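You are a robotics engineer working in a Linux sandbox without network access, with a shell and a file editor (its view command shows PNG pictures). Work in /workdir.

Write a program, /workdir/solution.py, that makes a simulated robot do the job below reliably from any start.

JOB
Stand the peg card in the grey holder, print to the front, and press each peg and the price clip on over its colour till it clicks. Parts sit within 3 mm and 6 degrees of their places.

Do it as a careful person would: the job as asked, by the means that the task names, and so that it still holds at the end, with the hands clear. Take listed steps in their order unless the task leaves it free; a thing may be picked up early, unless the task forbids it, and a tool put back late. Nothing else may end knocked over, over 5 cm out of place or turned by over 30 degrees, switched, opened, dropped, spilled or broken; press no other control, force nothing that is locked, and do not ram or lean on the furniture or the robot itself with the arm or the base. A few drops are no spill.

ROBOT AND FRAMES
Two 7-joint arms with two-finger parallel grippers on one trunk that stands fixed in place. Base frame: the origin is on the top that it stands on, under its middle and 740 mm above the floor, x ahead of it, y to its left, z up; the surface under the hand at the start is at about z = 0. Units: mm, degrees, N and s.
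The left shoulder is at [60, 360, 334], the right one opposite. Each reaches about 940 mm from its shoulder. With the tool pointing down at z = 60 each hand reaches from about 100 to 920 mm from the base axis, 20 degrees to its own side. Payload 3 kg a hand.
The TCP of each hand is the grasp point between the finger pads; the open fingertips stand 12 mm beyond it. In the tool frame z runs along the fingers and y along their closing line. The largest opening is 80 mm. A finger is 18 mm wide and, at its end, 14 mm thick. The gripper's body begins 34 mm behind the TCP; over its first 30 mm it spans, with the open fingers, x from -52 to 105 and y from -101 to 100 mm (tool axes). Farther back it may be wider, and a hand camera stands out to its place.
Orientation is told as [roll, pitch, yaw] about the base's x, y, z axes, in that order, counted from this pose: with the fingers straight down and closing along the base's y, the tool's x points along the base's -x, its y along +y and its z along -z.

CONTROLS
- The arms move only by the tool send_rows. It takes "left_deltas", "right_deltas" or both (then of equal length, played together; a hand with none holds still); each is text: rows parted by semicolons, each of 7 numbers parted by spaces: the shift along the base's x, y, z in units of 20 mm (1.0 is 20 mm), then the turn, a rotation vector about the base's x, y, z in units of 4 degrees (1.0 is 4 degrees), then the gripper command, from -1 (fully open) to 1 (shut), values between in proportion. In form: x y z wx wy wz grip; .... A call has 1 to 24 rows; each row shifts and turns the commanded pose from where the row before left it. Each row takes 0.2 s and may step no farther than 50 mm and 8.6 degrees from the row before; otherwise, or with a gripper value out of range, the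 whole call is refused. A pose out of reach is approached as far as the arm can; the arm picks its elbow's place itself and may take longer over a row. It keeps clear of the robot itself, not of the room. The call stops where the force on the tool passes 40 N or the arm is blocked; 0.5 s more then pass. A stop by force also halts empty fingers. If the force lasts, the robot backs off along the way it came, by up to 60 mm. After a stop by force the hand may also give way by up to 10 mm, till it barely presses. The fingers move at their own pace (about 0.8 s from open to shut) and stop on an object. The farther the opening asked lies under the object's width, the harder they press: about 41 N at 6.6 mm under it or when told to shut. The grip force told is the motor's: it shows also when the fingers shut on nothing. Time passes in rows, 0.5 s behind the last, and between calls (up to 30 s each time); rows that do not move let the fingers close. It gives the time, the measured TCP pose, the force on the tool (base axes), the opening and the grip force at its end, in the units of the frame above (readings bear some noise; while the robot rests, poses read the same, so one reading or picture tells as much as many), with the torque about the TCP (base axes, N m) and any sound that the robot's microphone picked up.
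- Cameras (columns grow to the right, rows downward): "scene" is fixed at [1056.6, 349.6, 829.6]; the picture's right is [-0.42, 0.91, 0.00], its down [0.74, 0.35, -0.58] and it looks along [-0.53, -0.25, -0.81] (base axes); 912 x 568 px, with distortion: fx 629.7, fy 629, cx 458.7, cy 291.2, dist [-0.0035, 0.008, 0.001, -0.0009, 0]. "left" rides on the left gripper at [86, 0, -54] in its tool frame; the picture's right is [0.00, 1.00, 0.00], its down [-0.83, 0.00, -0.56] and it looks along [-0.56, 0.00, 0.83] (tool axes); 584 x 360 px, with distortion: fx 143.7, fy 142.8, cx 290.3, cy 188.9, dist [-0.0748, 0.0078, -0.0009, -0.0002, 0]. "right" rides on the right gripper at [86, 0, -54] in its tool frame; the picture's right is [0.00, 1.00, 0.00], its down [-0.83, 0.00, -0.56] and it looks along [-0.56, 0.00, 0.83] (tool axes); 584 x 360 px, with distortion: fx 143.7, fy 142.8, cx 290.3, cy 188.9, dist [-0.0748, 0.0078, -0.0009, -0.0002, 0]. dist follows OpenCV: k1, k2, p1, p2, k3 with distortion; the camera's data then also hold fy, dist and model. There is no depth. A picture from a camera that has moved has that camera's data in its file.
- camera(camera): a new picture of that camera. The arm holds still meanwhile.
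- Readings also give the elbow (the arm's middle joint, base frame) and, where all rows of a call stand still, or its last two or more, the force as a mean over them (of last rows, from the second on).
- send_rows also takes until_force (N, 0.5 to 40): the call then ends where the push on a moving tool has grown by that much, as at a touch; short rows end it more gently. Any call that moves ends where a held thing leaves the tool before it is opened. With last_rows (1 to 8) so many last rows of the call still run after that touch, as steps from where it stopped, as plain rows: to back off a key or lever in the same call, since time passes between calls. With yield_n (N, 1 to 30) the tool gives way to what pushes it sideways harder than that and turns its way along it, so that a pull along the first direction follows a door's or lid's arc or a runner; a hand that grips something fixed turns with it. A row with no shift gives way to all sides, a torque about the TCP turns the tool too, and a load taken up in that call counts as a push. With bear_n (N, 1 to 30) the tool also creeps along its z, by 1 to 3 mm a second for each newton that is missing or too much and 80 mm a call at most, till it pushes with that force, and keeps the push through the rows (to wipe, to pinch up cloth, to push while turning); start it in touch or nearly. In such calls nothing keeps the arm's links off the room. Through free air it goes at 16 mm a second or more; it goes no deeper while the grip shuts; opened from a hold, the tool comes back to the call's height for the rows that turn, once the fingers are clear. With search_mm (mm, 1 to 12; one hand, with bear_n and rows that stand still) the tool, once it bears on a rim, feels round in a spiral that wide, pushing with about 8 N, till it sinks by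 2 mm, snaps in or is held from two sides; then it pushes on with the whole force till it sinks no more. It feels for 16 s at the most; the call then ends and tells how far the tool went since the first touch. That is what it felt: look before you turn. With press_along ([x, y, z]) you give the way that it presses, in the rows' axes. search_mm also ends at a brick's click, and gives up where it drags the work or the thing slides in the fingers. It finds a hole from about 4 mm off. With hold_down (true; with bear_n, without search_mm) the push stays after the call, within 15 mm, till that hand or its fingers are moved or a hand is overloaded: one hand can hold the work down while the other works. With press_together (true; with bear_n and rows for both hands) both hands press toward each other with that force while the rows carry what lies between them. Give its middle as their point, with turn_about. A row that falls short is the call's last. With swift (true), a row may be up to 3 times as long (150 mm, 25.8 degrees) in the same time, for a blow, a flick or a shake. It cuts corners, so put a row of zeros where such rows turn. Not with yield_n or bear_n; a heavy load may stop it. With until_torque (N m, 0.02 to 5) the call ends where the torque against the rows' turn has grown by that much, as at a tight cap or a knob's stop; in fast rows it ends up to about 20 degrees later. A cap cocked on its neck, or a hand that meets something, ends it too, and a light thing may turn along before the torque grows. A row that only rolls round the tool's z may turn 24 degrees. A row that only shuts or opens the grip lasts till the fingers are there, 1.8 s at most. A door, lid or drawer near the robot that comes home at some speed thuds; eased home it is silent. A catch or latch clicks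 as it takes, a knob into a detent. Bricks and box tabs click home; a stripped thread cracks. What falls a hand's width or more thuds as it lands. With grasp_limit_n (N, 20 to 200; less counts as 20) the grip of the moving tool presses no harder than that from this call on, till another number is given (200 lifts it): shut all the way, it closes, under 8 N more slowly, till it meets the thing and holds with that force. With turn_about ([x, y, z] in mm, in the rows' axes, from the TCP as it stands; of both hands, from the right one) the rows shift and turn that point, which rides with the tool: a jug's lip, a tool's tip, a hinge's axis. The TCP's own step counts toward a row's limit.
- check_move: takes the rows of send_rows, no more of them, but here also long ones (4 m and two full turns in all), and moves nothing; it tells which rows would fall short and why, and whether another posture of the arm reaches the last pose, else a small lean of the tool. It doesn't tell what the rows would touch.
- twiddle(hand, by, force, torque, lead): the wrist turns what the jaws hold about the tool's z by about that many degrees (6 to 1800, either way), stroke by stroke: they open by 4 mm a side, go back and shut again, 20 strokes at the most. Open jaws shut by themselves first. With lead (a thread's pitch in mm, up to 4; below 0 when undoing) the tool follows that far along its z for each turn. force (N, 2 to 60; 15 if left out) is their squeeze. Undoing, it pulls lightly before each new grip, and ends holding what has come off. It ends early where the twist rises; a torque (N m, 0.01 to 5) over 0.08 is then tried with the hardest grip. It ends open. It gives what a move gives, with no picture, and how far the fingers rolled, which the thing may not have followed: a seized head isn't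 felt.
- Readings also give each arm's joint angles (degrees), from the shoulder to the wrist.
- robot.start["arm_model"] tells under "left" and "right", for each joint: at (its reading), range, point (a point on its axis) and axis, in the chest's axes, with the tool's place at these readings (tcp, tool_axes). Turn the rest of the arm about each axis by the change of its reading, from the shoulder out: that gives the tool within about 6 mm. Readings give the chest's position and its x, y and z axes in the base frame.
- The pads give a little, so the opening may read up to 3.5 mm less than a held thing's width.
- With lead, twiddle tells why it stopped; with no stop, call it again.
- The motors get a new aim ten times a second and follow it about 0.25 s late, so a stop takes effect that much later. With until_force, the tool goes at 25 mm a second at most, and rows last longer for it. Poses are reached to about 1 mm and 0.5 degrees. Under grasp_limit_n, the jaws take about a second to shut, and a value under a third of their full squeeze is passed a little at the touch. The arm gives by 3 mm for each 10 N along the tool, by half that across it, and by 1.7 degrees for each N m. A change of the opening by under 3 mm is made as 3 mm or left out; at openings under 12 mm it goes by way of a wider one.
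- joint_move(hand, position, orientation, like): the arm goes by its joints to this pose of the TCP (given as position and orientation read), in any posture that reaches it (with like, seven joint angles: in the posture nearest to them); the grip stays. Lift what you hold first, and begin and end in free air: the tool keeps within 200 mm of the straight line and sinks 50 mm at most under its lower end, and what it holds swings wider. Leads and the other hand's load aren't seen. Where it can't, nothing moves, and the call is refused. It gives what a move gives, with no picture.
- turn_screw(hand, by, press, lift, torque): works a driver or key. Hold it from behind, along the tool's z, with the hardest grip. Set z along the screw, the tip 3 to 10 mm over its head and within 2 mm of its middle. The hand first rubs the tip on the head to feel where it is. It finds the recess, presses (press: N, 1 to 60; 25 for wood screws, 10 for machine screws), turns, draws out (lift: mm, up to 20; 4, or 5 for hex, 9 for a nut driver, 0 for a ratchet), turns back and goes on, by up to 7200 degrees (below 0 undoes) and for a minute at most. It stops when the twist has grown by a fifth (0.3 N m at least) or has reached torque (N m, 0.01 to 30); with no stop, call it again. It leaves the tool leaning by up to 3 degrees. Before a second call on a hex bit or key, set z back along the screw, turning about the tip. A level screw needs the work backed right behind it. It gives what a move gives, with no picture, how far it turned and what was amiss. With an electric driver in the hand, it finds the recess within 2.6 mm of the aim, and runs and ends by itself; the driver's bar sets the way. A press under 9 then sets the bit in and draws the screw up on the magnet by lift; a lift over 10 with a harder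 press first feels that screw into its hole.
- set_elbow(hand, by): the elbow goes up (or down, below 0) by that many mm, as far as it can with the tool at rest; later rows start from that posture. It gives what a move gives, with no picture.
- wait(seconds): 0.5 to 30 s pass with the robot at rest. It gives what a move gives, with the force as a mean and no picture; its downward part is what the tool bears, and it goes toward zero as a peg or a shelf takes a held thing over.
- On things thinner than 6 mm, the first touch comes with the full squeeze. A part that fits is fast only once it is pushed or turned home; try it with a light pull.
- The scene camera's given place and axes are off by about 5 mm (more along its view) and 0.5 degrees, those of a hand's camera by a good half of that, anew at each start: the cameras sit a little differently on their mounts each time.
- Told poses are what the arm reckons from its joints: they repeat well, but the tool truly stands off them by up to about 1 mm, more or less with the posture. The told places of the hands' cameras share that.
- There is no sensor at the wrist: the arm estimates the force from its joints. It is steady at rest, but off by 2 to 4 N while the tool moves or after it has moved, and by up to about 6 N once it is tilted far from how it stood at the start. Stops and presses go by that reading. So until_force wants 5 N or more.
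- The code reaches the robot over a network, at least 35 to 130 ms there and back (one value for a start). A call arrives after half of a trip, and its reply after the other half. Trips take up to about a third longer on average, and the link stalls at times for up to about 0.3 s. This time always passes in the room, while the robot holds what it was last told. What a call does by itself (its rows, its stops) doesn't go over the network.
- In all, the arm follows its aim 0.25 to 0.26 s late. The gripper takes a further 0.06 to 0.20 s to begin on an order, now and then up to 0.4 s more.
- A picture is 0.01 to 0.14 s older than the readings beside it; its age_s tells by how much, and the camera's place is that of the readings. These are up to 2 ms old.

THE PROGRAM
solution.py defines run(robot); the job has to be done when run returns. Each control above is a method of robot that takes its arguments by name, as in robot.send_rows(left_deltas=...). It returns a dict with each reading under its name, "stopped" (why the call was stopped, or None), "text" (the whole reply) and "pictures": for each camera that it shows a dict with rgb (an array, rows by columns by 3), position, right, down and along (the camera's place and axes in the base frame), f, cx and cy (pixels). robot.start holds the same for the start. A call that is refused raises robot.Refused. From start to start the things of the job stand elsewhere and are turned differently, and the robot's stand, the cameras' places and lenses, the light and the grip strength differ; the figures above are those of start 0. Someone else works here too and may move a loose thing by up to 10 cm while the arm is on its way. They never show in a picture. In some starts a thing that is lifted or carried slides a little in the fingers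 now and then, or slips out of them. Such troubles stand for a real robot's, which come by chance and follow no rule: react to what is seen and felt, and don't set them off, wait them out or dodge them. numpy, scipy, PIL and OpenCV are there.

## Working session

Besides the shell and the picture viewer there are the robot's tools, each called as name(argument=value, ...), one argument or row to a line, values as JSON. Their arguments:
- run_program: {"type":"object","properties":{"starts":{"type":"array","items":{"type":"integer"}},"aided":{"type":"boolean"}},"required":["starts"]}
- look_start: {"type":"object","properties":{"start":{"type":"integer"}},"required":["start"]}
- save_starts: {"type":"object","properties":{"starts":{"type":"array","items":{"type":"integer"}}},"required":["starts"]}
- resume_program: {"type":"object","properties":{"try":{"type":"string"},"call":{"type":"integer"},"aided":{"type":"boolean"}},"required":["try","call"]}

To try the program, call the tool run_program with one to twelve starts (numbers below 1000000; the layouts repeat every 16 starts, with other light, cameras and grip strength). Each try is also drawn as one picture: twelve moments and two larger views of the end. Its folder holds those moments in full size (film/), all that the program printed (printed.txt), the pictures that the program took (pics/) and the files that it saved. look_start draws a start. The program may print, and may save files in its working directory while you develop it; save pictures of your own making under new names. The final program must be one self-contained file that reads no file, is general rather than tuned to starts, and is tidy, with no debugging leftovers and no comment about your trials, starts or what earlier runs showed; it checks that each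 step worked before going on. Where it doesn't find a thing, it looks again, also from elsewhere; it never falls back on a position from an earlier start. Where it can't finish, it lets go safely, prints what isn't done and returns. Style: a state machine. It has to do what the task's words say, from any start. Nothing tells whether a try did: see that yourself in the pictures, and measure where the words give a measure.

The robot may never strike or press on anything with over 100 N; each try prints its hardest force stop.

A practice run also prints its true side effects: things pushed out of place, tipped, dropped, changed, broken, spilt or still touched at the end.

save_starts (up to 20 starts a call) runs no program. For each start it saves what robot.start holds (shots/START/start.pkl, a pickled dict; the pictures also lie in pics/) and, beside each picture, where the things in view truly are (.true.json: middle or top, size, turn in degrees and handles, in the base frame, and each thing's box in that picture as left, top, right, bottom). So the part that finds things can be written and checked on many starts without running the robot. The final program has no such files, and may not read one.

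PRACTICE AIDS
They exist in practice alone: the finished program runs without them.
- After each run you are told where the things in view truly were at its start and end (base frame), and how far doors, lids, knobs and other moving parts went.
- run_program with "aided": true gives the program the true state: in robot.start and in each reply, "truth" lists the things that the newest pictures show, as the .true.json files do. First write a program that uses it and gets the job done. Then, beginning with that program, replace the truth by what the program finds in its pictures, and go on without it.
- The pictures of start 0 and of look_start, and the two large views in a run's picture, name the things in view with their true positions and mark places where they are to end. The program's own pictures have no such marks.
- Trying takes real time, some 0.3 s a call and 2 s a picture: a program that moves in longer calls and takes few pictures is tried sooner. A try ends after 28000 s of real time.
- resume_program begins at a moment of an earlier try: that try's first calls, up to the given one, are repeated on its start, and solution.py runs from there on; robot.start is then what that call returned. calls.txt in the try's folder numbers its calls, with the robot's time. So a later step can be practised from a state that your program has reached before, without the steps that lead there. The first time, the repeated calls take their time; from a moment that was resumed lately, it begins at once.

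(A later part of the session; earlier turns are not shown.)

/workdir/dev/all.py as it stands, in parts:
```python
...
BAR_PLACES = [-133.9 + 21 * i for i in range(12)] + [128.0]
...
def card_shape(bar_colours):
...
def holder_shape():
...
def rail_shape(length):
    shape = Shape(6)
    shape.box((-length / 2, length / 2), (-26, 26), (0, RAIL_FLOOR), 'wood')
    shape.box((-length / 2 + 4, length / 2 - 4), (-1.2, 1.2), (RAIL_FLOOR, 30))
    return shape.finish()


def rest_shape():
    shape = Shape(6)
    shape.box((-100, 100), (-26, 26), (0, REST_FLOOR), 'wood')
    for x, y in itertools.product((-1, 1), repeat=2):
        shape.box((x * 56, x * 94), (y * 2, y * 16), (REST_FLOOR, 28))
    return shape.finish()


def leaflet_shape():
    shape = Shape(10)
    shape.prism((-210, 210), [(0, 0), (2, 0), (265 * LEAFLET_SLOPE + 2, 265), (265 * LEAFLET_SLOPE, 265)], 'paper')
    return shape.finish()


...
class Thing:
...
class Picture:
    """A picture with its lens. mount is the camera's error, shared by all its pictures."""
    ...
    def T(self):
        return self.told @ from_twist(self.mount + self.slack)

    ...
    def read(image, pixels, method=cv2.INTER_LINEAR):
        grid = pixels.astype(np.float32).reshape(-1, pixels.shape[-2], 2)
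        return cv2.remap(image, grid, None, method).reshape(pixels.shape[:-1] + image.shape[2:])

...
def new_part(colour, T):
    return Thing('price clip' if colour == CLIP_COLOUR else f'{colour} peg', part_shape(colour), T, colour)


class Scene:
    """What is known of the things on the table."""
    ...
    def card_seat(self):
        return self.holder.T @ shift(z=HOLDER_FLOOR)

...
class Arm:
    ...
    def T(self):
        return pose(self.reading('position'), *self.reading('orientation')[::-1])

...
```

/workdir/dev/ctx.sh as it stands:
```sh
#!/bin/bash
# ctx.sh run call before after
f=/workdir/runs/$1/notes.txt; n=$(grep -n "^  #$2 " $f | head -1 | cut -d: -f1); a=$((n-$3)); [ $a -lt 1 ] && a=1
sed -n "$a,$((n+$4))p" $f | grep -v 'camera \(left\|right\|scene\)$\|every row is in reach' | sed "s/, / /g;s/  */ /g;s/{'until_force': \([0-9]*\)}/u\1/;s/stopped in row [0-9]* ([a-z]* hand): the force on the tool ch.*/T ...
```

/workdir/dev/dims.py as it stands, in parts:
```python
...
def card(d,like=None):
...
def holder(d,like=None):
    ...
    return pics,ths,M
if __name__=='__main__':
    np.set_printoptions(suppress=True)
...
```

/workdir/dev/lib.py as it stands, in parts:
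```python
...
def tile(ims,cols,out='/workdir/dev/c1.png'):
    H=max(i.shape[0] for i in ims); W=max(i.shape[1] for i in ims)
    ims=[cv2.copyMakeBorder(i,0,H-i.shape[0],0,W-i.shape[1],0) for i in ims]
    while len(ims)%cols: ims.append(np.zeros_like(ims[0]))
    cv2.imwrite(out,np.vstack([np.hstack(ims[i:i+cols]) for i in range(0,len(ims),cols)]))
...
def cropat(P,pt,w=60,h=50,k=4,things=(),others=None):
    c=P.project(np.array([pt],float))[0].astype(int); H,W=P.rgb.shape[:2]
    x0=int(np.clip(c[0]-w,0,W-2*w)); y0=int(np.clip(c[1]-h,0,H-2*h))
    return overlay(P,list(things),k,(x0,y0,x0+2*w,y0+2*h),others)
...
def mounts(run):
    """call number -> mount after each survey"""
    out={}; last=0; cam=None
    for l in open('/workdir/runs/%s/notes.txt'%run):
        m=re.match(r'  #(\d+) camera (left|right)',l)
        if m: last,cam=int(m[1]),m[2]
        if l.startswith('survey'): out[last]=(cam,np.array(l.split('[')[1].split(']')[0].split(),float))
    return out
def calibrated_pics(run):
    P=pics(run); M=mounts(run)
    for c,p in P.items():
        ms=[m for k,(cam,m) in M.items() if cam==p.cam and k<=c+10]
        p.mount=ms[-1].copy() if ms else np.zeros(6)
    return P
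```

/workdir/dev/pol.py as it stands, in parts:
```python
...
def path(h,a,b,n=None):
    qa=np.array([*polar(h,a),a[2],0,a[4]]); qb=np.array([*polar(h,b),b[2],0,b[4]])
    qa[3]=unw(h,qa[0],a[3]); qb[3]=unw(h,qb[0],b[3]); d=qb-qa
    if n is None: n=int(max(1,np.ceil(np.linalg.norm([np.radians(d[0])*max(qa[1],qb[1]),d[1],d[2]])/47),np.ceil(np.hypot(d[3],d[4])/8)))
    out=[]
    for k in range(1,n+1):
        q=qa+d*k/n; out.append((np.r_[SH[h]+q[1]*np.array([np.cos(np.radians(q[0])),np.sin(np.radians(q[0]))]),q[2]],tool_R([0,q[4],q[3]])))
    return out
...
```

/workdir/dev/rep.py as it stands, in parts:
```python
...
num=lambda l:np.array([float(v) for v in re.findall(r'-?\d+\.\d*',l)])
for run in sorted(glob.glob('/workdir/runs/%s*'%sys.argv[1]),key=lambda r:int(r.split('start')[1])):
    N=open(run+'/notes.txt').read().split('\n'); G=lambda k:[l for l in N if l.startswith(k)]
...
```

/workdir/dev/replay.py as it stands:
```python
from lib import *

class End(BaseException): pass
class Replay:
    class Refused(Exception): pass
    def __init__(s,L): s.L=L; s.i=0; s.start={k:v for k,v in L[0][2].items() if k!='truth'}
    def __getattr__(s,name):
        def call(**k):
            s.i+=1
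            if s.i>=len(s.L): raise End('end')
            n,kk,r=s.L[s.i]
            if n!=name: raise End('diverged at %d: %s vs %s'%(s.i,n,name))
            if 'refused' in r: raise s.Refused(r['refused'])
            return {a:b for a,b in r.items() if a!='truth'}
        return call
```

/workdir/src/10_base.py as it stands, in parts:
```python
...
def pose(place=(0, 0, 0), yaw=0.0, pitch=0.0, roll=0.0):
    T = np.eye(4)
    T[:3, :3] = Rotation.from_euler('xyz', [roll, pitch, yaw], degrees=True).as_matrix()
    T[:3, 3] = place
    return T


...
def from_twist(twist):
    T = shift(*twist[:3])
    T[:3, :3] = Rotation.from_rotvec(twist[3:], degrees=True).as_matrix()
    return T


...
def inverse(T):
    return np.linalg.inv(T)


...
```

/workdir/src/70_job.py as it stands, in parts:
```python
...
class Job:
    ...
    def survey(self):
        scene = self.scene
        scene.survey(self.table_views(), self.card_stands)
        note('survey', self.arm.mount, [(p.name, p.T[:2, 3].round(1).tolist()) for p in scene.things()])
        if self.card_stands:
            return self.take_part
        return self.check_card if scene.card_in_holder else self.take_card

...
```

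run_program(
  starts=[48,49,51,53,55,57],
  aided=true,
)

```text
start 48: the program ran to its end; ended at 1346 s after 1021 calls; force stops 0; side effects: none; picture: runs/020_start48/film.png
truly, at the start (base frame, mm): peg card middle [466.0, -31.0, 65.0], turned 173.0 degrees; red peg middle [685.0, 178.0, 46.0], turned -168.0 degrees; yellow peg middle [861.0, 215.0, 46.0], turned -168.0 degrees; green peg middle [203.0, 229.0, 46.0], turned 172.0 degrees; blue peg middle [274.0, 219.0, 46.0], turned 172.0 degrees; red peg middle [167.0, 234.0, 46.0], turned 172.0 degrees; yellow peg middle [756.0, 193.0, 46.0], turned -168.0 degrees; green peg middle [826.0, 208.0, 46.0], turned -168.0 degrees; blue peg middle [310.0, 214.0, 46.0], turned 172.0 degrees; red peg middle [239.0, 224.0, 46.0], turned 172.0 degrees; yellow peg middle [791.0, 200.0, 46.0], turned -168.0 degrees; green peg middle [132.0, 239.0, 46.0], turned 172.0 degrees; blue peg middle [720.0, 185.0, 46.0], turned -168.0 degrees; price clip middle [312.0, 114.0, 38.0], turned -174.0 degrees; leaflet middle [474.0, -225.0, 133.0], turned 169.0 degrees; card rest middle [466.0, -31.0, 14.0], turned 173.0 degrees
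truly, at the end (base frame, mm): peg card middle [500.0, 49.0, 63.0], turned -180.0 degrees; red peg middle [551.0, 48.0, 109.0], turned -179.0 degrees; yellow peg middle [529.0, 48.0, 109.0], turned -179.0 degrees; green peg middle [507.0, 48.0, 109.0], turned -1.0 degrees; blue peg middle [486.0, 48.0, 109.0], turned 180.0 degrees; red peg middle [465.0, 48.0, 109.0], turned 0.0 degrees; yellow peg middle [609.0, 98.0, 6.0], turned 141.0 degrees; green peg middle [591.0, 48.0, 110.0], turned -180.0 degrees; blue peg middle [570.0, 48.0, 109.0], turned -180.0 degrees; red peg middle [634.0, 48.0, 109.0], turned -180.0 degrees; yellow peg middle [612.0, 48.0, 109.0], turned 180.0 degrees; green peg middle [423.0, 48.0, 109.0], turned 180.0 degrees; blue peg middle [402.0, 48.0, 109.0], turned -179.0 degrees; price clip middle [372.0, 47.0, 118.0], turned -179.0 degrees; leaflet middle [474.0, -225.0, 133.0], turned 169.0 degrees
slide_on: dropped
pick_up: the yellow peg is out of reach
slide_on: dropped
pick_up: the yellow peg is out of reach
slide_on: dropped
pick_up: the yellow peg is out of reach
slide_on: dropped
slide_on: dropped
examine: no orange part is in sight
examine: no orange part is in sight
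examine: no orange part is in sight
examine: no orange part is in sight
pick_up: the yellow peg is out of reach
pick_up: the yellow peg is out of reach
pick_up: the yellow peg is out of reach
pick_up: the yellow peg is out of reach
pick_up: the yellow peg is out of reach
pick_up: the yellow peg is out of reach
pick_up: the yellow peg is out of reach
Not done: no yellow part sits clicked and straight over bar 10.
Not done: no orange part sits clicked and straight over bar 13.

start 49: the program ran to its end; ended at 1145 s after 851 calls; force stops 5, the hardest at 52 N; side effects: none; picture: runs/020_start49/film.png
truly, at the start (base frame, mm): peg card middle [526.0, 59.0, 65.0], turned 5.0 degrees; red peg middle [288.0, -172.0, 46.0], turned 5.0 degrees; yellow peg middle [109.0, -187.0, 46.0], turned 5.0 degrees; green peg middle [732.0, -201.0, 46.0], turned -26.0 degrees; blue peg middle [667.0, -169.0, 46.0], turned -26.0 degrees; red peg middle [764.0, -217.0, 46.0], turned -26.0 degrees; yellow peg middle [216.0, -178.0, 46.0], turned 5.0 degrees; green peg middle [145.0, -184.0, 46.0], turned 5.0 degrees; blue peg middle [635.0, -153.0, 46.0], turned -26.0 degrees; red peg middle [700.0, -185.0, 46.0], turned -26.0 degrees; yellow peg middle [181.0, -181.0, 46.0], turned 5.0 degrees; green peg middle [796.0, -233.0, 46.0], turned -26.0 degrees; blue peg middle [252.0, -175.0, 46.0], turned 5.0 degrees; price clip middle [826.0, 38.0, 38.0], turned 4.0 degrees; leaflet middle [575.0, 235.0, 133.0], turned -7.0 degrees; card rest middle [526.0, 59.0, 14.0], turned 5.0 degrees
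truly, at the end (base frame, mm): peg card middle [501.0, -50.0, 63.0], turned 0.0 degrees; red peg middle [367.0, -50.0, 109.0], turned 0.0 degrees; yellow peg middle [556.0, -50.0, 109.0], turned 0.0 degrees; green peg middle [409.0, -50.0, 109.0], turned 0.0 degrees; blue peg middle [430.0, -50.0, 109.0], turned 0.0 degrees; red peg middle [445.0, -343.0, 6.0], turned -101.0 degrees; yellow peg middle [388.0, -50.0, 109.0], turned 0.0 degrees; green peg middle [577.0, -50.0, 109.0], turned 0.0 degrees; blue peg middle [427.0, -180.0, 34.0], turned -45.0 degrees; red peg middle [450.0, -50.0, 109.0], turned 0.0 degrees; yellow peg middle [472.0, -50.0, 109.0], turned 0.0 degrees; green peg middle [493.0, -50.0, 109.0], turned 0.0 degrees; blue peg middle [513.0, -50.0, 109.0], turned 1.0 degrees; price clip middle [680.0, 36.0, 5.0], turned -67.0 degrees; leaflet middle [575.0, 235.0, 133.0], turned -7.0 degrees
slide_on: dropped
slide_on: dropped
pick_up: the red peg is out of reach
slide_on: the right hand has no free way
slide_on: the right hand has no free way
slide_on: the right hand has no free way
slide_on: the right hand has no free way
pick_up: the fingers missed the red peg
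pick_up: the red peg is out of reach
slide_on: dropped
examine: no blue part is in sight
slide_on: the right hand was stopped
slide_on: the right hand was stopped
slide_on: the right hand was stopped
slide_on: the right hand was stopped
set_down: the right hand did not arrive: stopped in row 14 (right hand): the force on the tool passed its limit at 45 N (the readings are from after the stop); the commanded pose is now the measured one
examine: no blue part is in sight
slide_on: dropped
slide_on: dropped
set_down: the right hand has no free way
set_down: the right hand has no free way
set_down: the right hand has no free way
set_down: the right hand has no free way
set_down: the right hand has no free way
set_down: the right hand has no free way
set_down: the right hand has no free way
set_down: the right hand has no free way
Not done: no red part sits clicked and straight over bar 5.
Not done: no blue part sits clicked and straight over bar 8.
Not done: no red part sits clicked and straight over bar 9.
Not done: no blue part sits clicked and straight over bar 12.
Not done: no orange part sits clicked and straight over bar 13.

start 51: the program ran to its end; ended at 1088 s after 785 calls; force stops 0; side effects: none; picture: runs/020_start51/film.png
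truly, at the start (base frame, mm): peg card middle [466.0, -2.0, 65.0], turned 10.0 degrees; red peg middle [481.0, -215.0, 46.0], turned -9.0 degrees; yellow peg middle [303.0, -187.0, 46.0], turned -9.0 degrees; green peg middle [774.0, -193.0, 46.0], turned 5.0 degrees; blue peg middle [702.0, -199.0, 46.0], turned 5.0 degrees; red peg middle [810.0, -189.0, 46.0], turned 5.0 degrees; yellow peg middle [410.0, -204.0, 46.0], turned -9.0 degrees; green peg middle [338.0, -192.0, 46.0], turned -9.0 degrees; blue peg middle [666.0, -203.0, 46.0], turned 5.0 degrees; red peg middle [738.0, -196.0, 46.0], turned 5.0 degrees; yellow peg middle [374.0, -198.0, 46.0], turned -9.0 degrees; green peg middle [845.0, -186.0, 46.0], turned 5.0 degrees; blue peg middle [445.0, -209.0, 46.0], turned -9.0 degrees; price clip middle [812.0, -4.0, 38.0], turned 32.0 degrees; peg rail middle [392.0, -201.0, 15.0], turned -9.0 degrees; leaflet middle [517.0, 275.0, 133.0], turned 20.0 degrees
truly, at the end (base frame, mm): peg card middle [550.0, -100.0, 63.0], turned 0.0 degrees; red peg middle [583.0, -100.0, 109.0], turned 1.0 degrees; yellow peg middle [437.0, -100.0, 109.0], turned 0.0 degrees; green peg middle [542.0, -100.0, 109.0], turned 0.0 degrees; blue peg middle [479.0, -100.0, 109.0], turned 0.0 degrees; red peg middle [416.0, -100.0, 109.0], turned 1.0 degrees; yellow peg middle [605.0, -100.0, 109.0], turned 0.0 degrees; green peg middle [458.0, -100.0, 109.0], turned 0.0 degrees; blue peg middle [562.0, -100.0, 109.0], turned 0.0 degrees; red peg middle [500.0, -100.0, 109.0], turned -1.0 degrees; yellow peg middle [521.0, -100.0, 109.0], turned -180.0 degrees; green peg middle [831.0, -245.0, 12.0], turned -85.0 degrees; blue peg middle [647.0, -100.0, 109.0], turned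 0.0 degrees; price clip middle [678.0, -100.0, 117.0], turned 0.0 degrees; leaflet middle [517.0, 275.0, 133.0], turned 20.0 degrees
slide_on: dropped
slide_on: dropped
slide_on: dropped
slide_on: dropped
pick_up: the green peg is out of reach
slide_on: dropped
pick_up: the green peg is out of reach
pick_up: the green peg is out of reach
pick_up: the green peg is out of reach
pick_up: the green peg is out of reach
pick_up: the green peg is out of reach
pick_up: the green peg is out of reach
Not done: no green part sits clicked and straight over bar 11.

start 53: the program ran to its end; ended at 521 s after 413 calls; force stops 0; side effects: none; picture: runs/020_start53/film.png
truly, at the start (base frame, mm): peg card middle [577.0, 29.0, 65.0], turned 6.0 degrees; red peg middle [382.0, -250.0, 46.0], turned -12.0 degrees; yellow peg middle [206.0, -211.0, 46.0], turned -12.0 degrees; green peg middle [712.0, -263.0, 46.0], turned -21.0 degrees; blue peg middle [645.0, -237.0, 46.0], turned -21.0 degrees; red peg middle [746.0, -276.0, 46.0], turned -21.0 degrees; yellow peg middle [311.0, -234.0, 46.0], turned -12.0 degrees; green peg middle [241.0, -219.0, 46.0], turned -12.0 degrees; blue peg middle [612.0, -224.0, 46.0], turned -21.0 degrees; red peg middle [679.0, -250.0, 46.0], turned -21.0 degrees; yellow peg middle [276.0, -227.0, 46.0], turned -12.0 degrees; green peg middle [780.0, -289.0, 46.0], turned -21.0 degrees; blue peg middle [346.0, -242.0, 46.0], turned -12.0 degrees; price clip middle [732.0, -129.0, 38.0], turned -28.0 degrees; leaflet middle [536.0, 201.0, 133.0], turned 2.0 degrees; card rest middle [577.0, 29.0, 14.0], turned 6.0 degrees
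truly, at the end (base frame, mm): peg card middle [501.0, -50.0, 63.0], turned 0.0 degrees; red peg middle [448.0, -71.0, 34.0], turned 0.0 degrees; yellow peg middle [206.0, -211.0, 46.0], turned -13.0 degrees; green peg middle [409.0, -50.0, 109.0], turned 0.0 degrees; blue peg middle [645.0, -237.0, 46.0], turned -21.0 degrees; red peg middle [746.0, -276.0, 46.0], turned -21.0 degrees; yellow peg middle [479.0, -282.0, 34.0], turned -135.0 degrees; green peg middle [241.0, -219.0, 46.0], turned -13.0 degrees; blue peg middle [430.0, -49.0, 109.0], turned 0.0 degrees; red peg middle [367.0, -50.0, 109.0], turned 1.0 degrees; yellow peg middle [387.0, -50.0, 109.0], turned 0.0 degrees; green peg middle [780.0, -289.0, 46.0], turned -21.0 degrees; blue peg middle [346.0, -243.0, 46.0], turned -12.0 degrees; price clip middle [732.0, -129.0, 38.0], turned -28.0 degrees; leaflet middle [536.0, 201.0, 133.0], turned 2.0 degrees
slide_on: the red peg does not slide on
slide_on: dropped
pick_up: the yellow peg is out of reach
slide_on: dropped
pick_up: the red peg is out of reach
set_down: the right hand has no free way
set_down: the right hand has no free way
set_down: the right hand has no free way
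set_down: the right hand has no free way
set_down: the right hand has no free way
set_down: the right hand has no free way
set_down: the right hand has no free way
set_down: the right hand has no free way
Not done: no red part sits clicked and straight over bar 5.
Not done: no yellow part sits clicked and straight over bar 6.
Not done: no green part sits clicked and straight over bar 7.
Not done: no blue part sits clicked and straight over bar 8.
Not done: no red part sits clicked and straight over bar 9.
Not done: no yellow part sits clicked and straight over bar 10.
Not done: no green part sits clicked and straight over bar 11.
Not done: no blue part sits clicked and straight over bar 12.
Not done: no orange part sits clicked and straight over bar 13.

start 55: the program ran to its end; ended at 1169 s after 915 calls; force stops 0; side effects: none; picture: runs/020_start55/film.png
truly, at the start (base frame, mm): peg card middle [587.0, 38.0, 65.0], turned 1.0 degrees; red peg middle [310.0, -135.0, 46.0], turned 22.0 degrees; yellow peg middle [143.0, -203.0, 46.0], turned 22.0 degrees; green peg middle [690.0, -196.0, 46.0], turned 6.0 degrees; blue peg middle [618.0, -204.0, 46.0], turned 6.0 degrees; red peg middle [726.0, -192.0, 46.0], turned 6.0 degrees; yellow peg middle [243.0, -162.0, 46.0], turned 22.0 degrees; green peg middle [176.0, -189.0, 46.0], turned 22.0 degrees; blue peg middle [582.0, -208.0, 46.0], turned 6.0 degrees; red peg middle [654.0, -200.0, 46.0], turned 6.0 degrees; yellow peg middle [209.0, -176.0, 46.0], turned 22.0 degrees; green peg middle [761.0, -188.0, 46.0], turned 6.0 degrees; blue peg middle [276.0, -149.0, 46.0], turned 22.0 degrees; price clip middle [755.0, -96.0, 38.0], turned -7.0 degrees; leaflet middle [508.0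, 210.0, 133.0], turned -8.0 degrees; card rest middle [587.0, 38.0, 14.0], turned 1.0 degrees
truly, at the end (base frame, mm): peg card middle [499.0, -50.0, 63.0], turned 0.0 degrees; red peg middle [534.0, -50.0, 109.0], turned -1.0 degrees; yellow peg middle [554.0, -50.0, 109.0], turned 0.0 degrees; green peg middle [407.0, -50.0, 109.0], turned 0.0 degrees; blue peg middle [512.0, -50.0, 109.0], turned 0.0 degrees; red peg middle [365.0, -49.0, 109.0], turned 0.0 degrees; yellow peg middle [470.0, -50.0, 109.0], turned 0.0 degrees; green peg middle [576.0, -50.0, 109.0], turned 0.0 degrees; blue peg middle [596.0, -50.0, 109.0], turned -1.0 degrees; red peg middle [450.0, -50.0, 109.0], turned 0.0 degrees; yellow peg middle [386.0, -49.0, 109.0], turned 0.0 degrees; green peg middle [492.0, -50.0, 109.0], turned -1.0 degrees; blue peg middle [428.0, -50.0, 109.0], turned 0.0 degrees; price clip middle [760.0, -16.0, 5.0], turned 105.0 degrees; leaflet middle [508.0, 210.0, 133.0], turned -8.0 degrees
slide_on: dropped
slide_on: dropped
slide_on: dropped
slide_on: dropped
pick_up: the blue peg is out of reach
slide_on: dropped
examine: no orange part is in sight
examine: no orange part is in sight
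examine: no orange part is in sight
examine: no orange part is in sight
Not done: no orange part sits clicked and straight over bar 13.

start 57: the program ran to its end; ended at 1231 s after 951 calls; force stops 1, the hardest at 41 N; side effects: none; picture: runs/020_start57/film.png
truly, at the start (base frame, mm): peg card middle [445.0, 74.0, 65.0], turned 2.0 degrees; red peg middle [330.0, -204.0, 46.0], turned -15.0 degrees; yellow peg middle [156.0, -158.0, 46.0], turned -15.0 degrees; green peg middle [733.0, -148.0, 46.0], turned 12.0 degrees; blue peg middle [662.0, -163.0, 46.0], turned 12.0 degrees; red peg middle [768.0, -141.0, 46.0], turned 12.0 degrees; yellow peg middle [261.0, -185.0, 46.0], turned -15.0 degrees; green peg middle [191.0, -167.0, 46.0], turned -15.0 degrees; blue peg middle [627.0, -171.0, 46.0], turned 12.0 degrees; red peg middle [697.0, -156.0, 46.0], turned 12.0 degrees; yellow peg middle [226.0, -176.0, 46.0], turned -15.0 degrees; green peg middle [803.0, -133.0, 46.0], turned 12.0 degrees; blue peg middle [296.0, -194.0, 46.0], turned -15.0 degrees; price clip middle [704.0, 13.0, 38.0], turned -15.0 degrees; leaflet middle [536.0, 273.0, 133.0], turned -4.0 degrees; card rest middle [445.0, 74.0, 14.0], turned 2.0 degrees
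truly, at the end (base frame, mm): peg card middle [401.0, -49.0, 63.0], turned 0.0 degrees; red peg middle [434.0, -48.0, 109.0], turned -1.0 degrees; yellow peg middle [372.0, -48.0, 109.0], turned 0.0 degrees; green peg middle [309.0, -48.0, 109.0], turned 0.0 degrees; blue peg middle [414.0, -48.0, 109.0], turned 0.0 degrees; red peg middle [266.0, -48.0, 109.0], turned 0.0 degrees; yellow peg middle [256.0, -81.0, 6.0], turned 168.0 degrees; green peg middle [393.0, -48.0, 109.0], turned 0.0 degrees; blue peg middle [710.0, -308.0, 6.0], turned -178.0 degrees; red peg middle [351.0, -48.0, 109.0], turned 1.0 degrees; yellow peg middle [287.0, -48.0, 109.0], turned 0.0 degrees; green peg middle [481.0, -245.0, 6.0], turned -40.0 degrees; blue peg middle [329.0, -48.0, 109.0], turned 0.0 degrees; price clip middle [704.0, 13.0, 38.0], turned -15.0 degrees; leaflet middle [536.0, 273.0, 133.0], turned -4.0 degrees
slide_on: dropped
pick_up: the yellow peg is out of reach
slide_on: dropped
set_down: the right hand did not arrive: stopped in row 16 (right hand): the held thing left the tool; the commanded pose is now the measured one
pick_up: the yellow peg is out of reach
slide_on: dropped
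set_down: the right hand did not arrive: stopped in row 16 (right hand): the force on the tool passed its limit at 41 N (the readings are from after the stop); the commanded pose is now the measured one
pick_up: the yellow peg is out of reach
take_part: the fingers do not get down to the green peg
recover: the right hand has no free way
recover: the right hand has no free way
recover: the right hand has no free way
recover: the right hand has no free way
slide_on: dropped
pick_up: the fingers do not get down to the green peg
slide_on: dropped
slide_on: the right hand did not arrive: stopped in row 1 (right hand): the held thing left the tool; the commanded pose is now the measured one
Not done: no yellow part sits clicked and straight over bar 10.
Not done: no green part sits clicked and straight over bar 11.
Not done: no blue part sits clicked and straight over bar 12.
Not done: no orange part sits clicked and straight over bar 13.
```

```bash
cd /workdir && cat > dev/st.sh <<'E'
#!/bin/bash
# st.sh run : stray story
awk '/^  #/{c=$1} /^(DROP|stray|loose|TROUBLE|Traceback|STATE regrip_card)/{if($0!=last && $0!="TROUBLE dropped") print c,$0; last=$0}' /workdir/runs/$1/notes.txt | sed 's/np.float64//g;s/[(),]//g;s/  */ /g' | cut -c1-${2:-125}
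E
chmod +x dev/st.sh; for s in 48 49 53; do echo == $s; dev/st.sh 020_start$s | head -32; done
```

```text
== 48
#35 DROP card
#39 STATE regrip_card None
#110 DROP yellow peg 8 12
#159 stray yellow [0.92 1.0] [609.59 98.59 7.79] [-0.89 0.45 -0.01] [-0.44 -0.89 -0.12]
#252 DROP red peg 11 12
#301 stray red [0.89 0.97] [520.82 50.36 117.54] [-0.88 -0. 0.47] [-0.05 -0.99 -0.09]
#304 loose [ -4.39 -0.45 57.86 0. -15. 0. ] 35.64934314481898
#324 stray red [0.86 0.98] [529.15 280.84 34.56] [ 0. -0. 1.] [ 0.01 -1. -0. ]
#352 stray yellow [0.9 1.0] [609.69 98.37 7.43] [-0.9 0.45 -0.02] [-0.44 -0.89 -0.04]
#447 DROP blue peg 5 14
#496 stray yellow [0.92 1.0] [609.8 98.23 7.55] [-0.9 0.44 -0.02] [-0.44 -0.9 -0.06]
#587 DROP green peg 12 14
#636 stray green [0.89 0.94] [398.13 50.11 121.05] [-0.79 0.01 0.62] [ 0.01 -1. 0.03]
#638 loose [ 0. 0. 55.5 0. 0. 180. ] 17.303906769505563
#657 stray green [0.99 0.92] [531.04 278.5 34.46] [ 0. -0. 1.] [-0.73 0.69 0. ]
#716 DROP price clip 9 9
#765 stray orange [0.42 0.45] [374.35 42.72 135.39] [-1. -0. -0.07] [ 0.04 0.77 -0.63]
#765 TROUBLE no orange part is in sight
#811 stray orange [0.42 0.47] [374.39 42.45 135.34] [-1. -0.02 -0.05] [ 0.02 0.77 -0.64]
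#811 TROUBLE no orange part is in sight
#857 stray orange [0.41 0.44] [369.53 49.83 135.02] [-0.98 -0.03 -0.17] [ 0.14 -0.69 -0.71]
#857 TROUBLE no orange part is in sight
#903 stray orange [0.4 0.42] [374.03 43.19 135.97] [-0.99 -0.05 -0.12] [ 0.04 0.76 -0.65]
#903 TROUBLE no orange part is in sight
#949 stray yellow [0.91 1.0] [609.63 98.23 7.42] [-0.9 0.45 -0.02] [-0.44 -0.89 -0.05]
#959 stray yellow [0.92 1.0] [609.72 98.18 7.04] [-0.9 0.44 -0.02] [-0.44 -0.89 -0.06]
#969 stray yellow [0.89 1.0] [609.57 98.38 7.17] [-0.9 0.44 -0.01] [-0.44 -0.9 -0.05]
#979 stray yellow [0.89 1.0] [609.63 98.36 7.17] [-0.9 0.45 -0.01] [-0.44 -0.89 -0.05]
#989 stray yellow [0.9 1.0] [609.64 98.19 7.46] [-0.9 0.44 -0.02] [-0.44 -0.9 -0.05]
#999 stray yellow [0.93 1.0] [609.6 98.11 7.23] [-0.89 0.45 -0.01] [-0.45 -0.89 -0.05]
#1009 stray yellow [0.94 1.0] [609.69 98.35 7.28] [-0.9 0.44 -0.01] [-0.44 -0.89 -0.06]
== 49
#33 DROP card
#37 STATE regrip_card None
#113 DROP yellow peg 6 11
#162 stray yellow [0.49 0.36] [594.02 -41.33 189.91] [ 0.83 -0.14 0.54] [-0.56 -0.33 0.76]
#171 stray yellow [0.99 0.84] [ 288.58 -108.04 34.57] [-0.01 -0.01 1. ] [-0.05 1. 0.01]
#254 DROP red peg 14 15
#303 stray red [0.51 0.68] [449.85 -50.01 119.43] [-0.07 -0.03 -1. ] [-0.05 1. -0.03]
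#310 TROUBLE the right hand has no free way
#333 stray red [0.63 0.54] [ 481.68 -279.95 45.4 ] [ 0.01 -0. -1. ] [ 0.54 -0.84 0. ]
#335 loose [ 0. -0. 55.5 -100.84 -100.84 -41.77] 149.90839897733224
#338 TROUBLE the fingers missed the red peg
#384 stray red [0.59 0.67] [449.79 -50.17 120.3 ] [-0.06 -0.03 -1. ] [-0.05 1. -0.03]
#449 DROP blue peg 16 16
#498 stray blue [0.58 0.59] [515.53 -49.9 135.95] [-0.01 0.01 1. ] [-0.17 -0.98 0.01]
#498 TROUBLE no blue part is in sight
#529 TROUBLE the right hand was stopped
#552 TROUBLE the right hand did not arrive: stopped in row 14 right hand: the force on the tool passed its limit at 45 N the 
#569 stray blue [0.93 0.85] [ 427.55 -181.39 34.49] [-0. 0.02 1. ] [-0.56 -0.83 0.02]
#596 stray blue [0.6 0.51] [515.85 -54.05 135.54] [-0.01 -0.08 1. ] [0.11 0.99 0.08]
#596 TROUBLE no blue part is in sight
#664 DROP green peg 6 17
#713 stray green [0.89 0.98] [215.87 -99.8 6.58] [-0.73 0.68 -0.01] [-0.68 -0.73 -0.03]
#716 loose [-11.9 -0.37 55.44 0. -45. -0. ] 60.107433415426485
#736 stray green [1.0 0.86] [ 479.91 -278.86 34.14] [ 0.01 -0. 1. ] [-1. -0. 0.01]
#773 DROP price clip 3 12
#822 stray orange [0.68 0.56] [680.09 34.38 8.15] [0.91 0.41 0.01] [ 0.22 -0.52 0.82]
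#825 loose [ 4.34 6.29 25.89 29.58 110.4 110.4 ] 201.54694619693907
#829 TROUBLE the right hand has no free way
== 53
#40 DROP card
#44 STATE regrip_card None
#86 TROUBLE the red peg does not slide on
#114 DROP yellow peg 8 12
#163 stray yellow [0.95 0.99] [ 332.55 -149.54 8.92] [-1. -0.01 -0.01] [ 0.01 -0.01 -1. ]
#246 DROP red peg 10 13
#295 stray red [0.99 0.95] [448.95 -70.53 33.85] [0.01 0.42 0.91] [ 0.07 -0.91 0.42]
#323 stray yellow [0.95 1.0] [ 332.7 -149.26 9.07] [-1. -0. -0.01] [ 0.01 0. -1. ]
#325 loose [ 0.01 -7.73 55.43 58.11 -58.11 75.73] 80.1787805278022
#344 stray yellow [1.0 1.0] [ 446.24 -186.64 9. ] [ 1. -0. 0.] [-0. -0.02 1. ]
#346 loose [ 0.17 8.94 55.5 -35.18 -35.18 -84.92] 60.00286182200283
#385 stray yellow [0.92 1.0] [ 480.46 -281.69 35.27] [ 0. -0. -1.] [ 0.71 -0.71 0. ]
#387 loose [ -0.01 0.01 51.71 -100.84 -100.84 -41.77] 149.9352614600793
#391 TROUBLE the right hand has no free way
```

```bash
cd /workdir/dev && cat > sd.py <<'E'
"""dataset of close views: replays the runs and pickles the arguments of find_stray"""
import sys,pickle,os,glob,importlib.util
from replay import *
def dataset(runs):
    out=[]
    for run in runs:
        N=open('/workdir/runs/%s/notes.txt'%run).read().split('\n'); P=calibrated_pics(run); cams=[]; sv=None; sc=None; last=[]
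        for l in N:
            m=re.match(r'  #(\d+) camera (left|right)',l)
            if m: cams.append(int(m[1]))
            if l.startswith('survey') and sc is None:
                sc=Scene(); ps=[copy(P[c]) for c in cams[-4:]]
                for p in ps: p.mount=ps[0].mount
                sc.survey(ps,False); sc.card.T=sc.card_seat; sc.waiting=[]; sc.card.riders=()
            if l.startswith('card '): sc.card.T=sc.card_seat@from_twist(np.array(l.split('[')[1][:-1].split(),float))
            if l.startswith('stray'):
                colour=l.split()[1]; mid=np.array(l.split('] [')[1].split(),float); ps=[P[c] for c in cams[-3:]]
                if any(c==colour and np.linalg.norm(m-mid)<8 for c,m in last): continue
                last.append((colour,mid))
                tr=list({(t['name'],tuple(np.round(np.array(t['centre'])/4))):t for p in ps for t in p.truth if ('peg' in t['name'] or 'clip' in t['name']) and 'card' not in t['name'] and 'rail' not in t['name']}.values())
                t=min((t for t in tr if (colour if colour!='orange' else 'clip') in t['name']),key=lambda t:np.linalg.norm(t['centre']-mid))
                others=[(u['name'].split()[0].replace('price','orange'),u) for u in tr if np.linalg.norm(np.subtract(u['centre'],t['centre']))>5 and u['tilt']<5]
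                out.append(dict(run=run,call=cams[-1],colour=colour,mid=mid,pics=[(p.data,p.mount,p.hand,p.opening) for p in ps],truth=t,others=others,
                    scene=dict(holder=sc.holder.T,card=sc.card.T,rest=sc.rest.T,leaflet=sc.leaflet.T,bars=sc.bar_colours,rails=[(r.shape.bounds[0,1]*2,r.T) for r in sc.rails])))
    return out
def load(d):
    s=d['scene']; sc=Scene(); sc.bar_colours=s['bars']
    sc.holder=Thing('holder',holder_shape(),s['holder']); sc.card=Thing('card',card_shape(s['bars']),s['card']); sc.rest=Thing('rest',rest_shape(),s['rest']); sc.leaflet=Thing('leaflet',leaflet_shape(),s['leaflet'])
    sc.rails=[Thing('rail',rail_shape(l),T) for l,T in s['rails']]; sc.card.riders=sc.mounted.values()
    for c,u in d['others']:
        p=new_part(c,np.eye(4)); p.T=pose(u['centre'],u['yaw'])@inverse(p.middle)
        if u['centre'][2]>100: sc.mounted[int(np.abs(BAR_PLACES-(inverse(sc.card.T)@p.T)[0,3]).argmin())]=p
        else: sc.waiting.append(p)
    return sc,[Picture(a,m.copy(),h,o) for a,m,h,o in d['pics']]
if __name__=='__main__':
    D=dataset([os.path.basename(r) for r in sorted(glob.glob('/workdir/runs/%s*'%sys.argv[1]))]); pickle.dump(D,open('sd%s.pkl'%sys.argv[1],'wb'))
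    for i,d in enumerate(D): print(i,d['run'][9:],d['call'],d['colour'],d['truth']['centre'],d['truth']['tilt'],d['truth']['yaw'],(d['mid']-d['truth']['centre']).round(1))
E
time python sd.py 020
```

```text
0 48 159 yellow [609.0, 98.0, 6.0] 90 141.0 [0.6 0.6 1.8]
1 48 301 red [520.0, 50.0, 116.0] 61 179.0 [0.8 0.4 1.5]
2 48 324 red [529.0, 281.0, 34.0] 0 -177.0 [ 0.1 -0.2  0.6]
3 48 636 green [398.0, 50.0, 120.0] 52 -180.0 [0.1 0.1 1. ]
4 48 657 green [531.0, 279.0, 34.0] 0 -135.0 [ 0.  -0.5  0.5]
5 48 765 orange [372.0, 47.0, 118.0] 1 -179.0 [ 2.4 -4.3 17.4]
6 48 857 orange [372.0, 47.0, 118.0] 1 -179.0 [-2.5  2.8 17. ]
7 49 162 yellow [288.0, -108.0, 34.0] 0 4.0 [306.   66.7 155.9]
8 49 171 yellow [288.0, -108.0, 34.0] 0 4.0 [ 0.6 -0.   0.6]
9 49 303 red [449.0, -50.0, 109.0] 3 0.0 [ 0.9 -0.  10.4]
10 49 333 red [481.0, -280.0, 34.0] 0 -44.0 [ 0.7  0.1 11.4]
11 49 498 blue [513.0, -50.0, 109.0] 3 1.0 [ 2.5  0.1 26.9]
12 49 569 blue [427.0, -180.0, 34.0] 0 -45.0 [ 0.6 -1.4  0.5]
13 49 713 green [216.0, -100.0, 6.0] 90 126.0 [-0.1  0.2  0.6]
14 49 736 green [480.0, -279.0, 34.0] 0 -88.0 [-0.1  0.1  0.1]
15 49 822 orange [682.0, 37.0, 5.0] 90 -65.0 [-1.9 -2.6  3.2]
16 51 391 blue [626.0, -288.0, 9.0] 90 19.0 [ 0.2 -1.1 -0.2]
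17 51 414 blue [380.0, -314.0, 9.0] 90 -179.0 [ 0.  -0.4 -0. ]
18 51 437 blue [579.0, -280.0, 34.0] 0 -91.0 [ 0.4 -0.2 -0.1]
19 51 592 green [831.0, -245.0, 12.0] 101 -85.0 [0.6 0.1 0.7]
20 51 675 orange [673.0, -100.0, 120.0] 13 0.0 [ 1.1 -1.1 -0.2]
21 53 163 yellow [332.0, -150.0, 9.0] 90 -90.0 [ 0.6  0.5 -0.1]
22 53 295 red [448.0, -71.0, 34.0] 25 0.0 [ 0.9  0.5 -0.1]
23 53 344 yellow [445.0, -187.0, 9.0] 90 -90.0 [1.2 0.4 0. ]
24 53 385 yellow [480.0, -282.0, 34.0] 180 -135.0 [0.5 0.3 1.3]
25 55 155 yellow [384.0, -50.0, 113.0] 2 0.0 [-0.6  0.   1.2]
26 55 389 blue [554.0, -127.0, 34.0] 0 3.0 [-0.4  0.6 -0.9]
27 55 531 green [381.0, -156.0, 6.0] 90 -162.0 [-0.1  0.3 -0. ]
28 55 560 green [430.0, -279.0, 34.0] 0 -43.0 [-0.4  0.1 -0.4]
29 55 588 blue [554.0, -127.0, 34.0] 0 3.0 [ 0.8  0.4 23.4]
30 55 672 orange [760.0, -16.0, 5.0] 90 105.0 [-8.7 -1.8  2.7]
31 57 168 yellow [256.0, -81.0, 6.0] 90 168.0 [260.2  29.4 184.6]
32 57 177 yellow [256.0, -81.0, 6.0] 90 168.0 [-13.1  -3.1   3. ]
33 57 310 red [344.0, -50.0, 133.0] 12 0.0 [ 0.  -1.2 -0.2]
34 57 365 red [480.0, -280.0, 34.0] 0 -43.0 [-0.1 -0.9  0.3]
35 57 403 yellow [287.0, -50.0, 109.0] 0 0.0 [520.9 -77.9 -86.8]
36 57 413 yellow [256.0, -81.0, 6.0] 90 168.0 [ 0.9 -1.3  0.9]
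37 57 548 blue [407.0, -50.0, 133.0] 12 0.0 [-2.  -1.   6.6]
38 57 573 blue [681.0, -280.0, 34.0] 0 -45.0 [-0.1 -0.7 -0.1]
39 57 628 yellow [371.0, -50.0, 109.0] 0 0.0 [114.1  17.   57.3]
40 57 823 green [767.0, -53.0, 6.0] 90 -25.0 [-0.9 -1.2  0.2]
41 57 844 green [481.0, -245.0, 6.0] 90 -38.0 [-0.6 -0.9  0.3]
42 57 865 green [682.0, -246.0, 6.0] 90 -40.0 [-1.1 -0.3  0.4]
real	0m55.558s
user	0m53.525s
sys	0m3.165s
```

```bash
cd /workdir/dev && cat > t.py <<'E'
from sd import *
D=pickle.load(open('sd020.pkl','rb')); ims=[]
for i in (0,5,9,10,11,15,20,21,23,24,29,30,32,37):
    sc,P=load(D[i])
    for p in P:
        im=cropat(p,D[i]['truth']['centre'],48,42,2); cv2.putText(im,str(i),(2,14),0,.5,(255,255,255)); ims.append(im)
tile(ims,6)
E
python t.py
```

```text
(no output)
```

View /workdir/dev/c1.png

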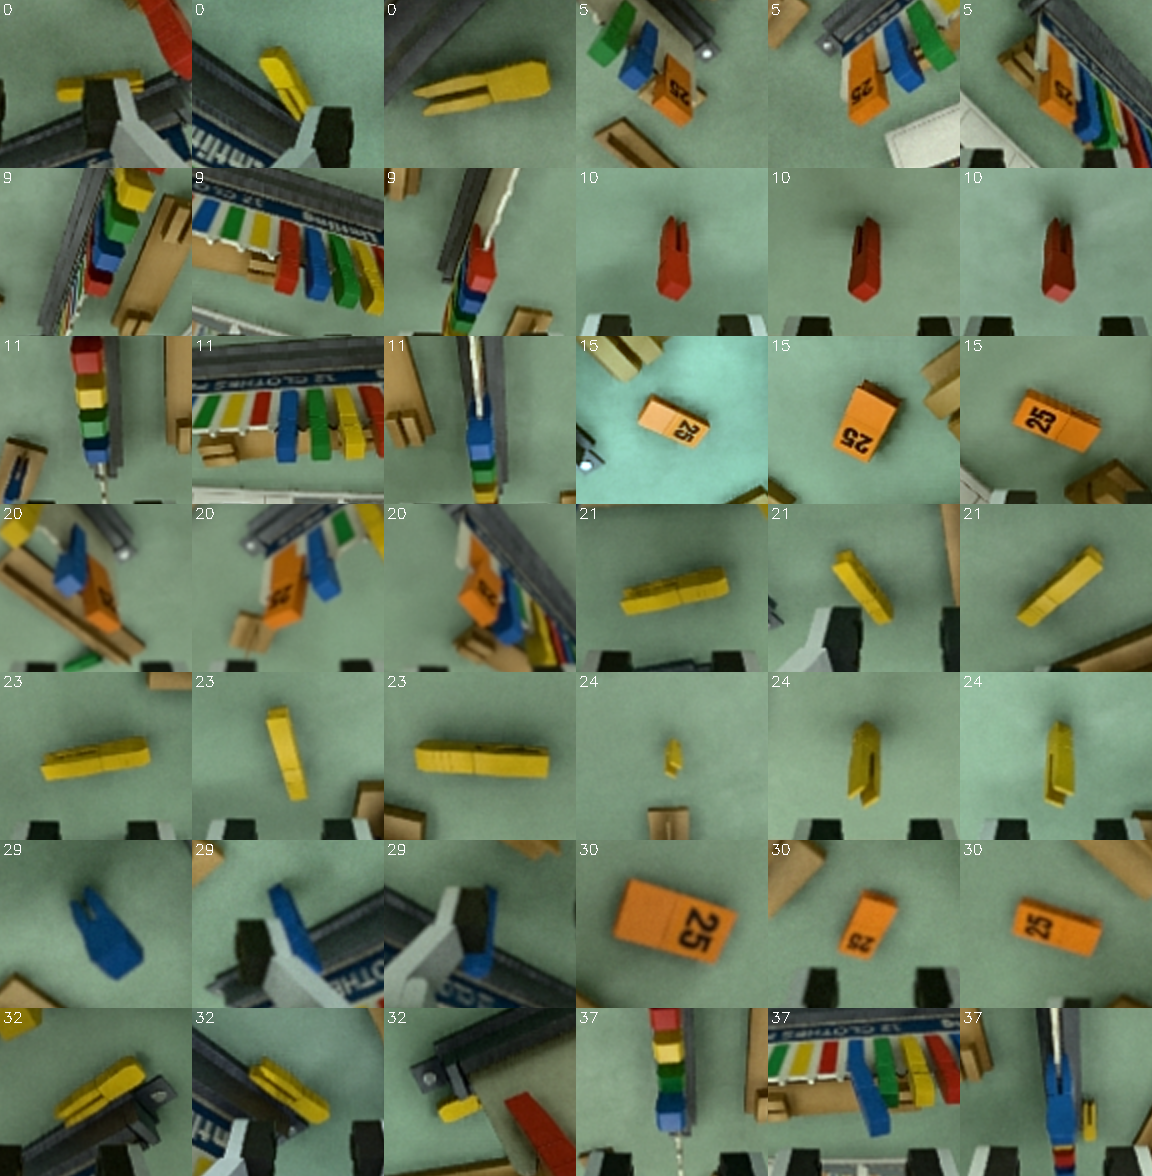

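```bash
cd /workdir && dev/ctx.sh 020_start57 310 0 22 170; echo; dev/ctx.sh 020_start57 548 0 20 170; echo;  dev/st.sh 020_start57 | tail -22; dev/ctx.sh 020_start53 86 14 3; cd dev; cat > t.py <<'E'
from sd import *
D=pickle.load(open('sd020.pkl','rb')); ims=[]
for i in (5,33):
    sc,P=load(D[i])
    for p in P:
        im=cropat(p,D[i]['truth']['centre'],64,56,3); ims.append(im); print(p.T[:3,3])
tile(ims,3)
E
python t.py
```

```text
stray red [np.float64(0.77) np.float64(0.97)] [344.02 -51.21 132.76] [-0.21 0.01 0.98] [-0.05 -1. -0. ]
STATE pick_up 4
 #312 t377 r [339.7 -50.6 186.4] [-0.3 12.0 177.0] F [0.6 1.2 1.2] w 32.0 0.0 
loose [ 0. 0. 55.5 0. 0. -0. ] 4.073695725319554
 #313 t378 r [339.1 -50.3 178.2] [0.0 12.4 177.1] F [-0.1 0.4 1.4] w 32.0 0.0 
 #314 t380 r [339.6 -51.7 153.8] [0.0 12.4 177.1] F [-0.3 1.2 2.0] w 32.0 0.2 u9 
 #315 t381 r [339.7 -51.7 153.8] [-0.3 12.0 177.0] F [-0.5 1.8 1.8] w 16.8 34.1 
 #316 t383 r [339.9 -51.8 200.7] [-0.3 12.0 177.0] F [-0.8 -0.5 0.4] w 16.8 33.5 
STATE set_down 4
 #318 t386 r [480.6 -279.7 80.3] [0.1 0.3 134.7] F [2.0 1.3 3.4] w 0.0 27.2 stopped in row 16 (right hand): the held thing left the tool; the commanded pose is now the me
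TROUBLE the right hand did not arrive: stopped in row 16 (right hand): the held thing left the tool; the commanded pose is now the measured one
STATE recover 4
 #320 t388 r [480.4 -279.7 80.2] [0.1 0.3 134.7] F [1.8 1.5 2.3] w 28.1 0.1 
 #321 t389 r [480.3 -279.8 129.8] [0.1 0.3 134.8] F [0.3 1.5 -0.9] w 28.1 0.0 
 #323 t392 r [506.3 -301.2 420.6] [-0.2 -0.1 115.7] F [0.0 0.5 2.0] w 28.1 0.1 
 #324 t395 r [439.8 -359.9 720.2] [0.2 0.0 0.0] F [-2.0 -0.2 -1.1] w 28.1 0.0 {'hand': 'right' 'position': [440.0 -359.9 720.0] 'orientation': [0.0 0.0 0.0] 'like': [-0.0
STATE survey 4

stray blue [np.float64(0.66) np.float64(0.68)] [404.97 -50.96 139.6 ] [-0.23 -0.01 0.97] [-0.01 -1. -0.02]
STATE pick_up 7
 #550 t696 r [400.7 -51.7 192.9] [-1.1 12.9 178.9] F [-1.4 -0.8 1.5] w 32.0 0.1 
loose [ 0. -0. 55.5 -0. 0. -0. ] 4.3745123488517335
 #551 t696 r [399.6 -51.1 184.2] [-0.8 13.3 179.0] F [1.2 -0.2 0.5] w 32.0 0.0 
 #552 t698 r [400.5 -51.1 160.9] [-1.0 12.9 179.0] F [0.1 0.4 0.6] w 32.0 0.0 u9 
 #553 t699 r [400.5 -51.5 161.6] [-1.0 12.9 179.0] F [0.2 0.5 1.2] w 15.9 34.0 
 #554 t700 r [400.2 -51.9 208.2] [-1.0 12.8 179.0] F [0.3 0.3 -1.3] w 15.9 33.7 
STATE set_down 7
 #556 t704 r [480.9 -279.2 130.3] [-0.1 0.2 135.1] F [0.0 1.5 0.3] w 15.9 34.0 stopped in row 16 (right hand): the force on the tool passed its limit at 41 N (the reading
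TROUBLE the right hand did not arrive: stopped in row 16 (right hand): the force on the tool passed its limit at 41 N (the readings are from after the stop); the commande
STATE recover 7
 #558 t705 r [480.7 -279.7 165.3] [0.0 0.2 135.1] F [-0.2 1.1 -1.7] w 15.9 34.0 
STATE set_down 7
 #560 t708 r [680.6 -280.2 76.3] [-0.3 -0.1 135.1] F [0.2 1.7 -0.4] w 15.9 34.4 
 #561 t710 r [681.0 -280.3 62.3] [-0.2 -0.1 135.1] F [-0.3 1.6 0.9] w 15.9 33.7 u6 TOUCH

#548 stray blue [0.66 0.68] [404.97 -50.96 139.6 ] [-0.23 -0.01 0.97] [-0.01 -1. -0.02]
#550 loose [ 0. -0. 55.5 -0. 0. -0. ] 4.3745123488517335
#556 TROUBLE the right hand did not arrive: stopped in row 16 right hand: the force on the tool passed its limit at 41 N the 
#573 stray blue [0.99 0.86] [ 680.89 -280.66 33.93] [0. 0.01 1. ] [-0.64 -0.77 0.01]
#601 stray red [1.0 0.87] [ 479.63 -280.97 34.2 ] [0. 0.01 1. ] [-0.69 -0.72 0. ]
#628 stray yellow [0.4 0.44] [485.12 -33.02 166.32] [-0.99 0.03 -0.11] [ 0.11 0.41 -0.91]
#637 stray yellow [0.62 0.62] [239.62 -82.95 6.95] [ 1. -0. 0.02] [-0.02 0.08 1. ]
#690 TROUBLE the fingers do not get down to the green peg
#697 TROUBLE the right hand has no free way
#765 stray blue [0.99 0.88] [ 680.77 -280.51 33.9 ] [0. 0. 1.] [-0.65 -0.76 0. ]
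#773 DROP green peg 5 15
#823 stray green [0.92 0.97] [766.14 -54.24 6.17] [-0.31 0.95 -0.01] [-0.95 -0.31 0.04]
#825 loose [ -9.85 0.37 55.4 -0. -90. -0. ] 90.73953069711565
#844 stray green [0.92 0.99] [ 480.38 -245.86 6.28] [-0.03 1. 0. ] [-1. -0.03 -0.02]
#846 loose [-11.72 -0.21 55.51 -0. -60. 0. ] 69.99124334747881
#865 stray green [0.9 0.94] [ 680.94 -246.31 6.43] [-0.01 1. -0.01] [ 1. 0.01 -0.07]
#867 loose [ 12.29 -0.81 55.38 109.58 -0. 142.8 ] 80.33497685801782
#886 stray green [0.99 0.91] [ 480.07 -246.1 6.28] [-0.01 1. -0. ] [-1. -0.01 -0.03]
#889 loose [-12.18 -0.39 55.5 -90. 0. 155.88] 70.02469883109273
#891 TROUBLE the fingers do not get down to the green peg
#917 DROP price clip 3 11
#948 TROUBLE the right hand did not arrive: stopped in row 1 right hand: the held thing left the tool; the commanded pose is 
 #76 t93 r [680.1 -250.1 103.5] [-0.1 -0.2 158.8] F [2.6 0.5 1.8] w 32.3 0.1 
hover red peg 0.9 [-0.73 0.05 0. 0. -0. 0.02] [ 0. 0. 59.5 0. 0. 180. ]
 #78 t94 r [679.2 -249.4 95.9] [-0.1 0.3 158.7] F [3.1 -0.3 4.9] w 32.3 0.0 
 #79 t95 r [679.4 -250.2 71.1] [-0.1 -0.2 158.3] F [2.2 -1.4 6.1] w 32.3 0.0 u9 
 #80 t96 r [679.2 -250.1 70.9] [-0.1 -0.2 158.3] F [2.7 -1.1 6.2] w 15.9 30.2 
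 #81 t98 r [678.5 -250.0 102.5] [-0.1 -0.3 158.2] F [0.6 0.6 3.2] w 15.9 30.0 
STATE slide_on 0
 #83 t102 r [368.5 -49.0 198.2] [0.4 0.1 -179.8] F [2.7 -0.7 3.2] w 15.9 30.1 
inhand 1.0 [-0.09 0.08 0.98 -0.13 2.13 0.05] 0.0
lean 1.0 [ 0.54 0.43 0.87 -0.06 0.02 -0.22]
 #85 t103 r [368.0 -48.8 185.9] [-0.2 0.0 -179.8] F [2.4 -1.2 3.9] w 15.9 30.0 
 #86 t104 r [367.6 -48.5 171.9] [-0.2 -0.1 179.7] F [1.9 1.3 2.6] w 15.9 29.9 u7 TOUCH
slid [-0.34 0.45 -0.91]
TROUBLE the red peg does not slide on
STATE recover 0
[444.7  -32.95 271.91]
[440.15 131.7  272.41]
[275.1  128.46 272.82]
[239.29 -89.46 277.3 ]
[ 389.56 -162.11  276.9 ]
[461.91 -13.35 276.41]
```

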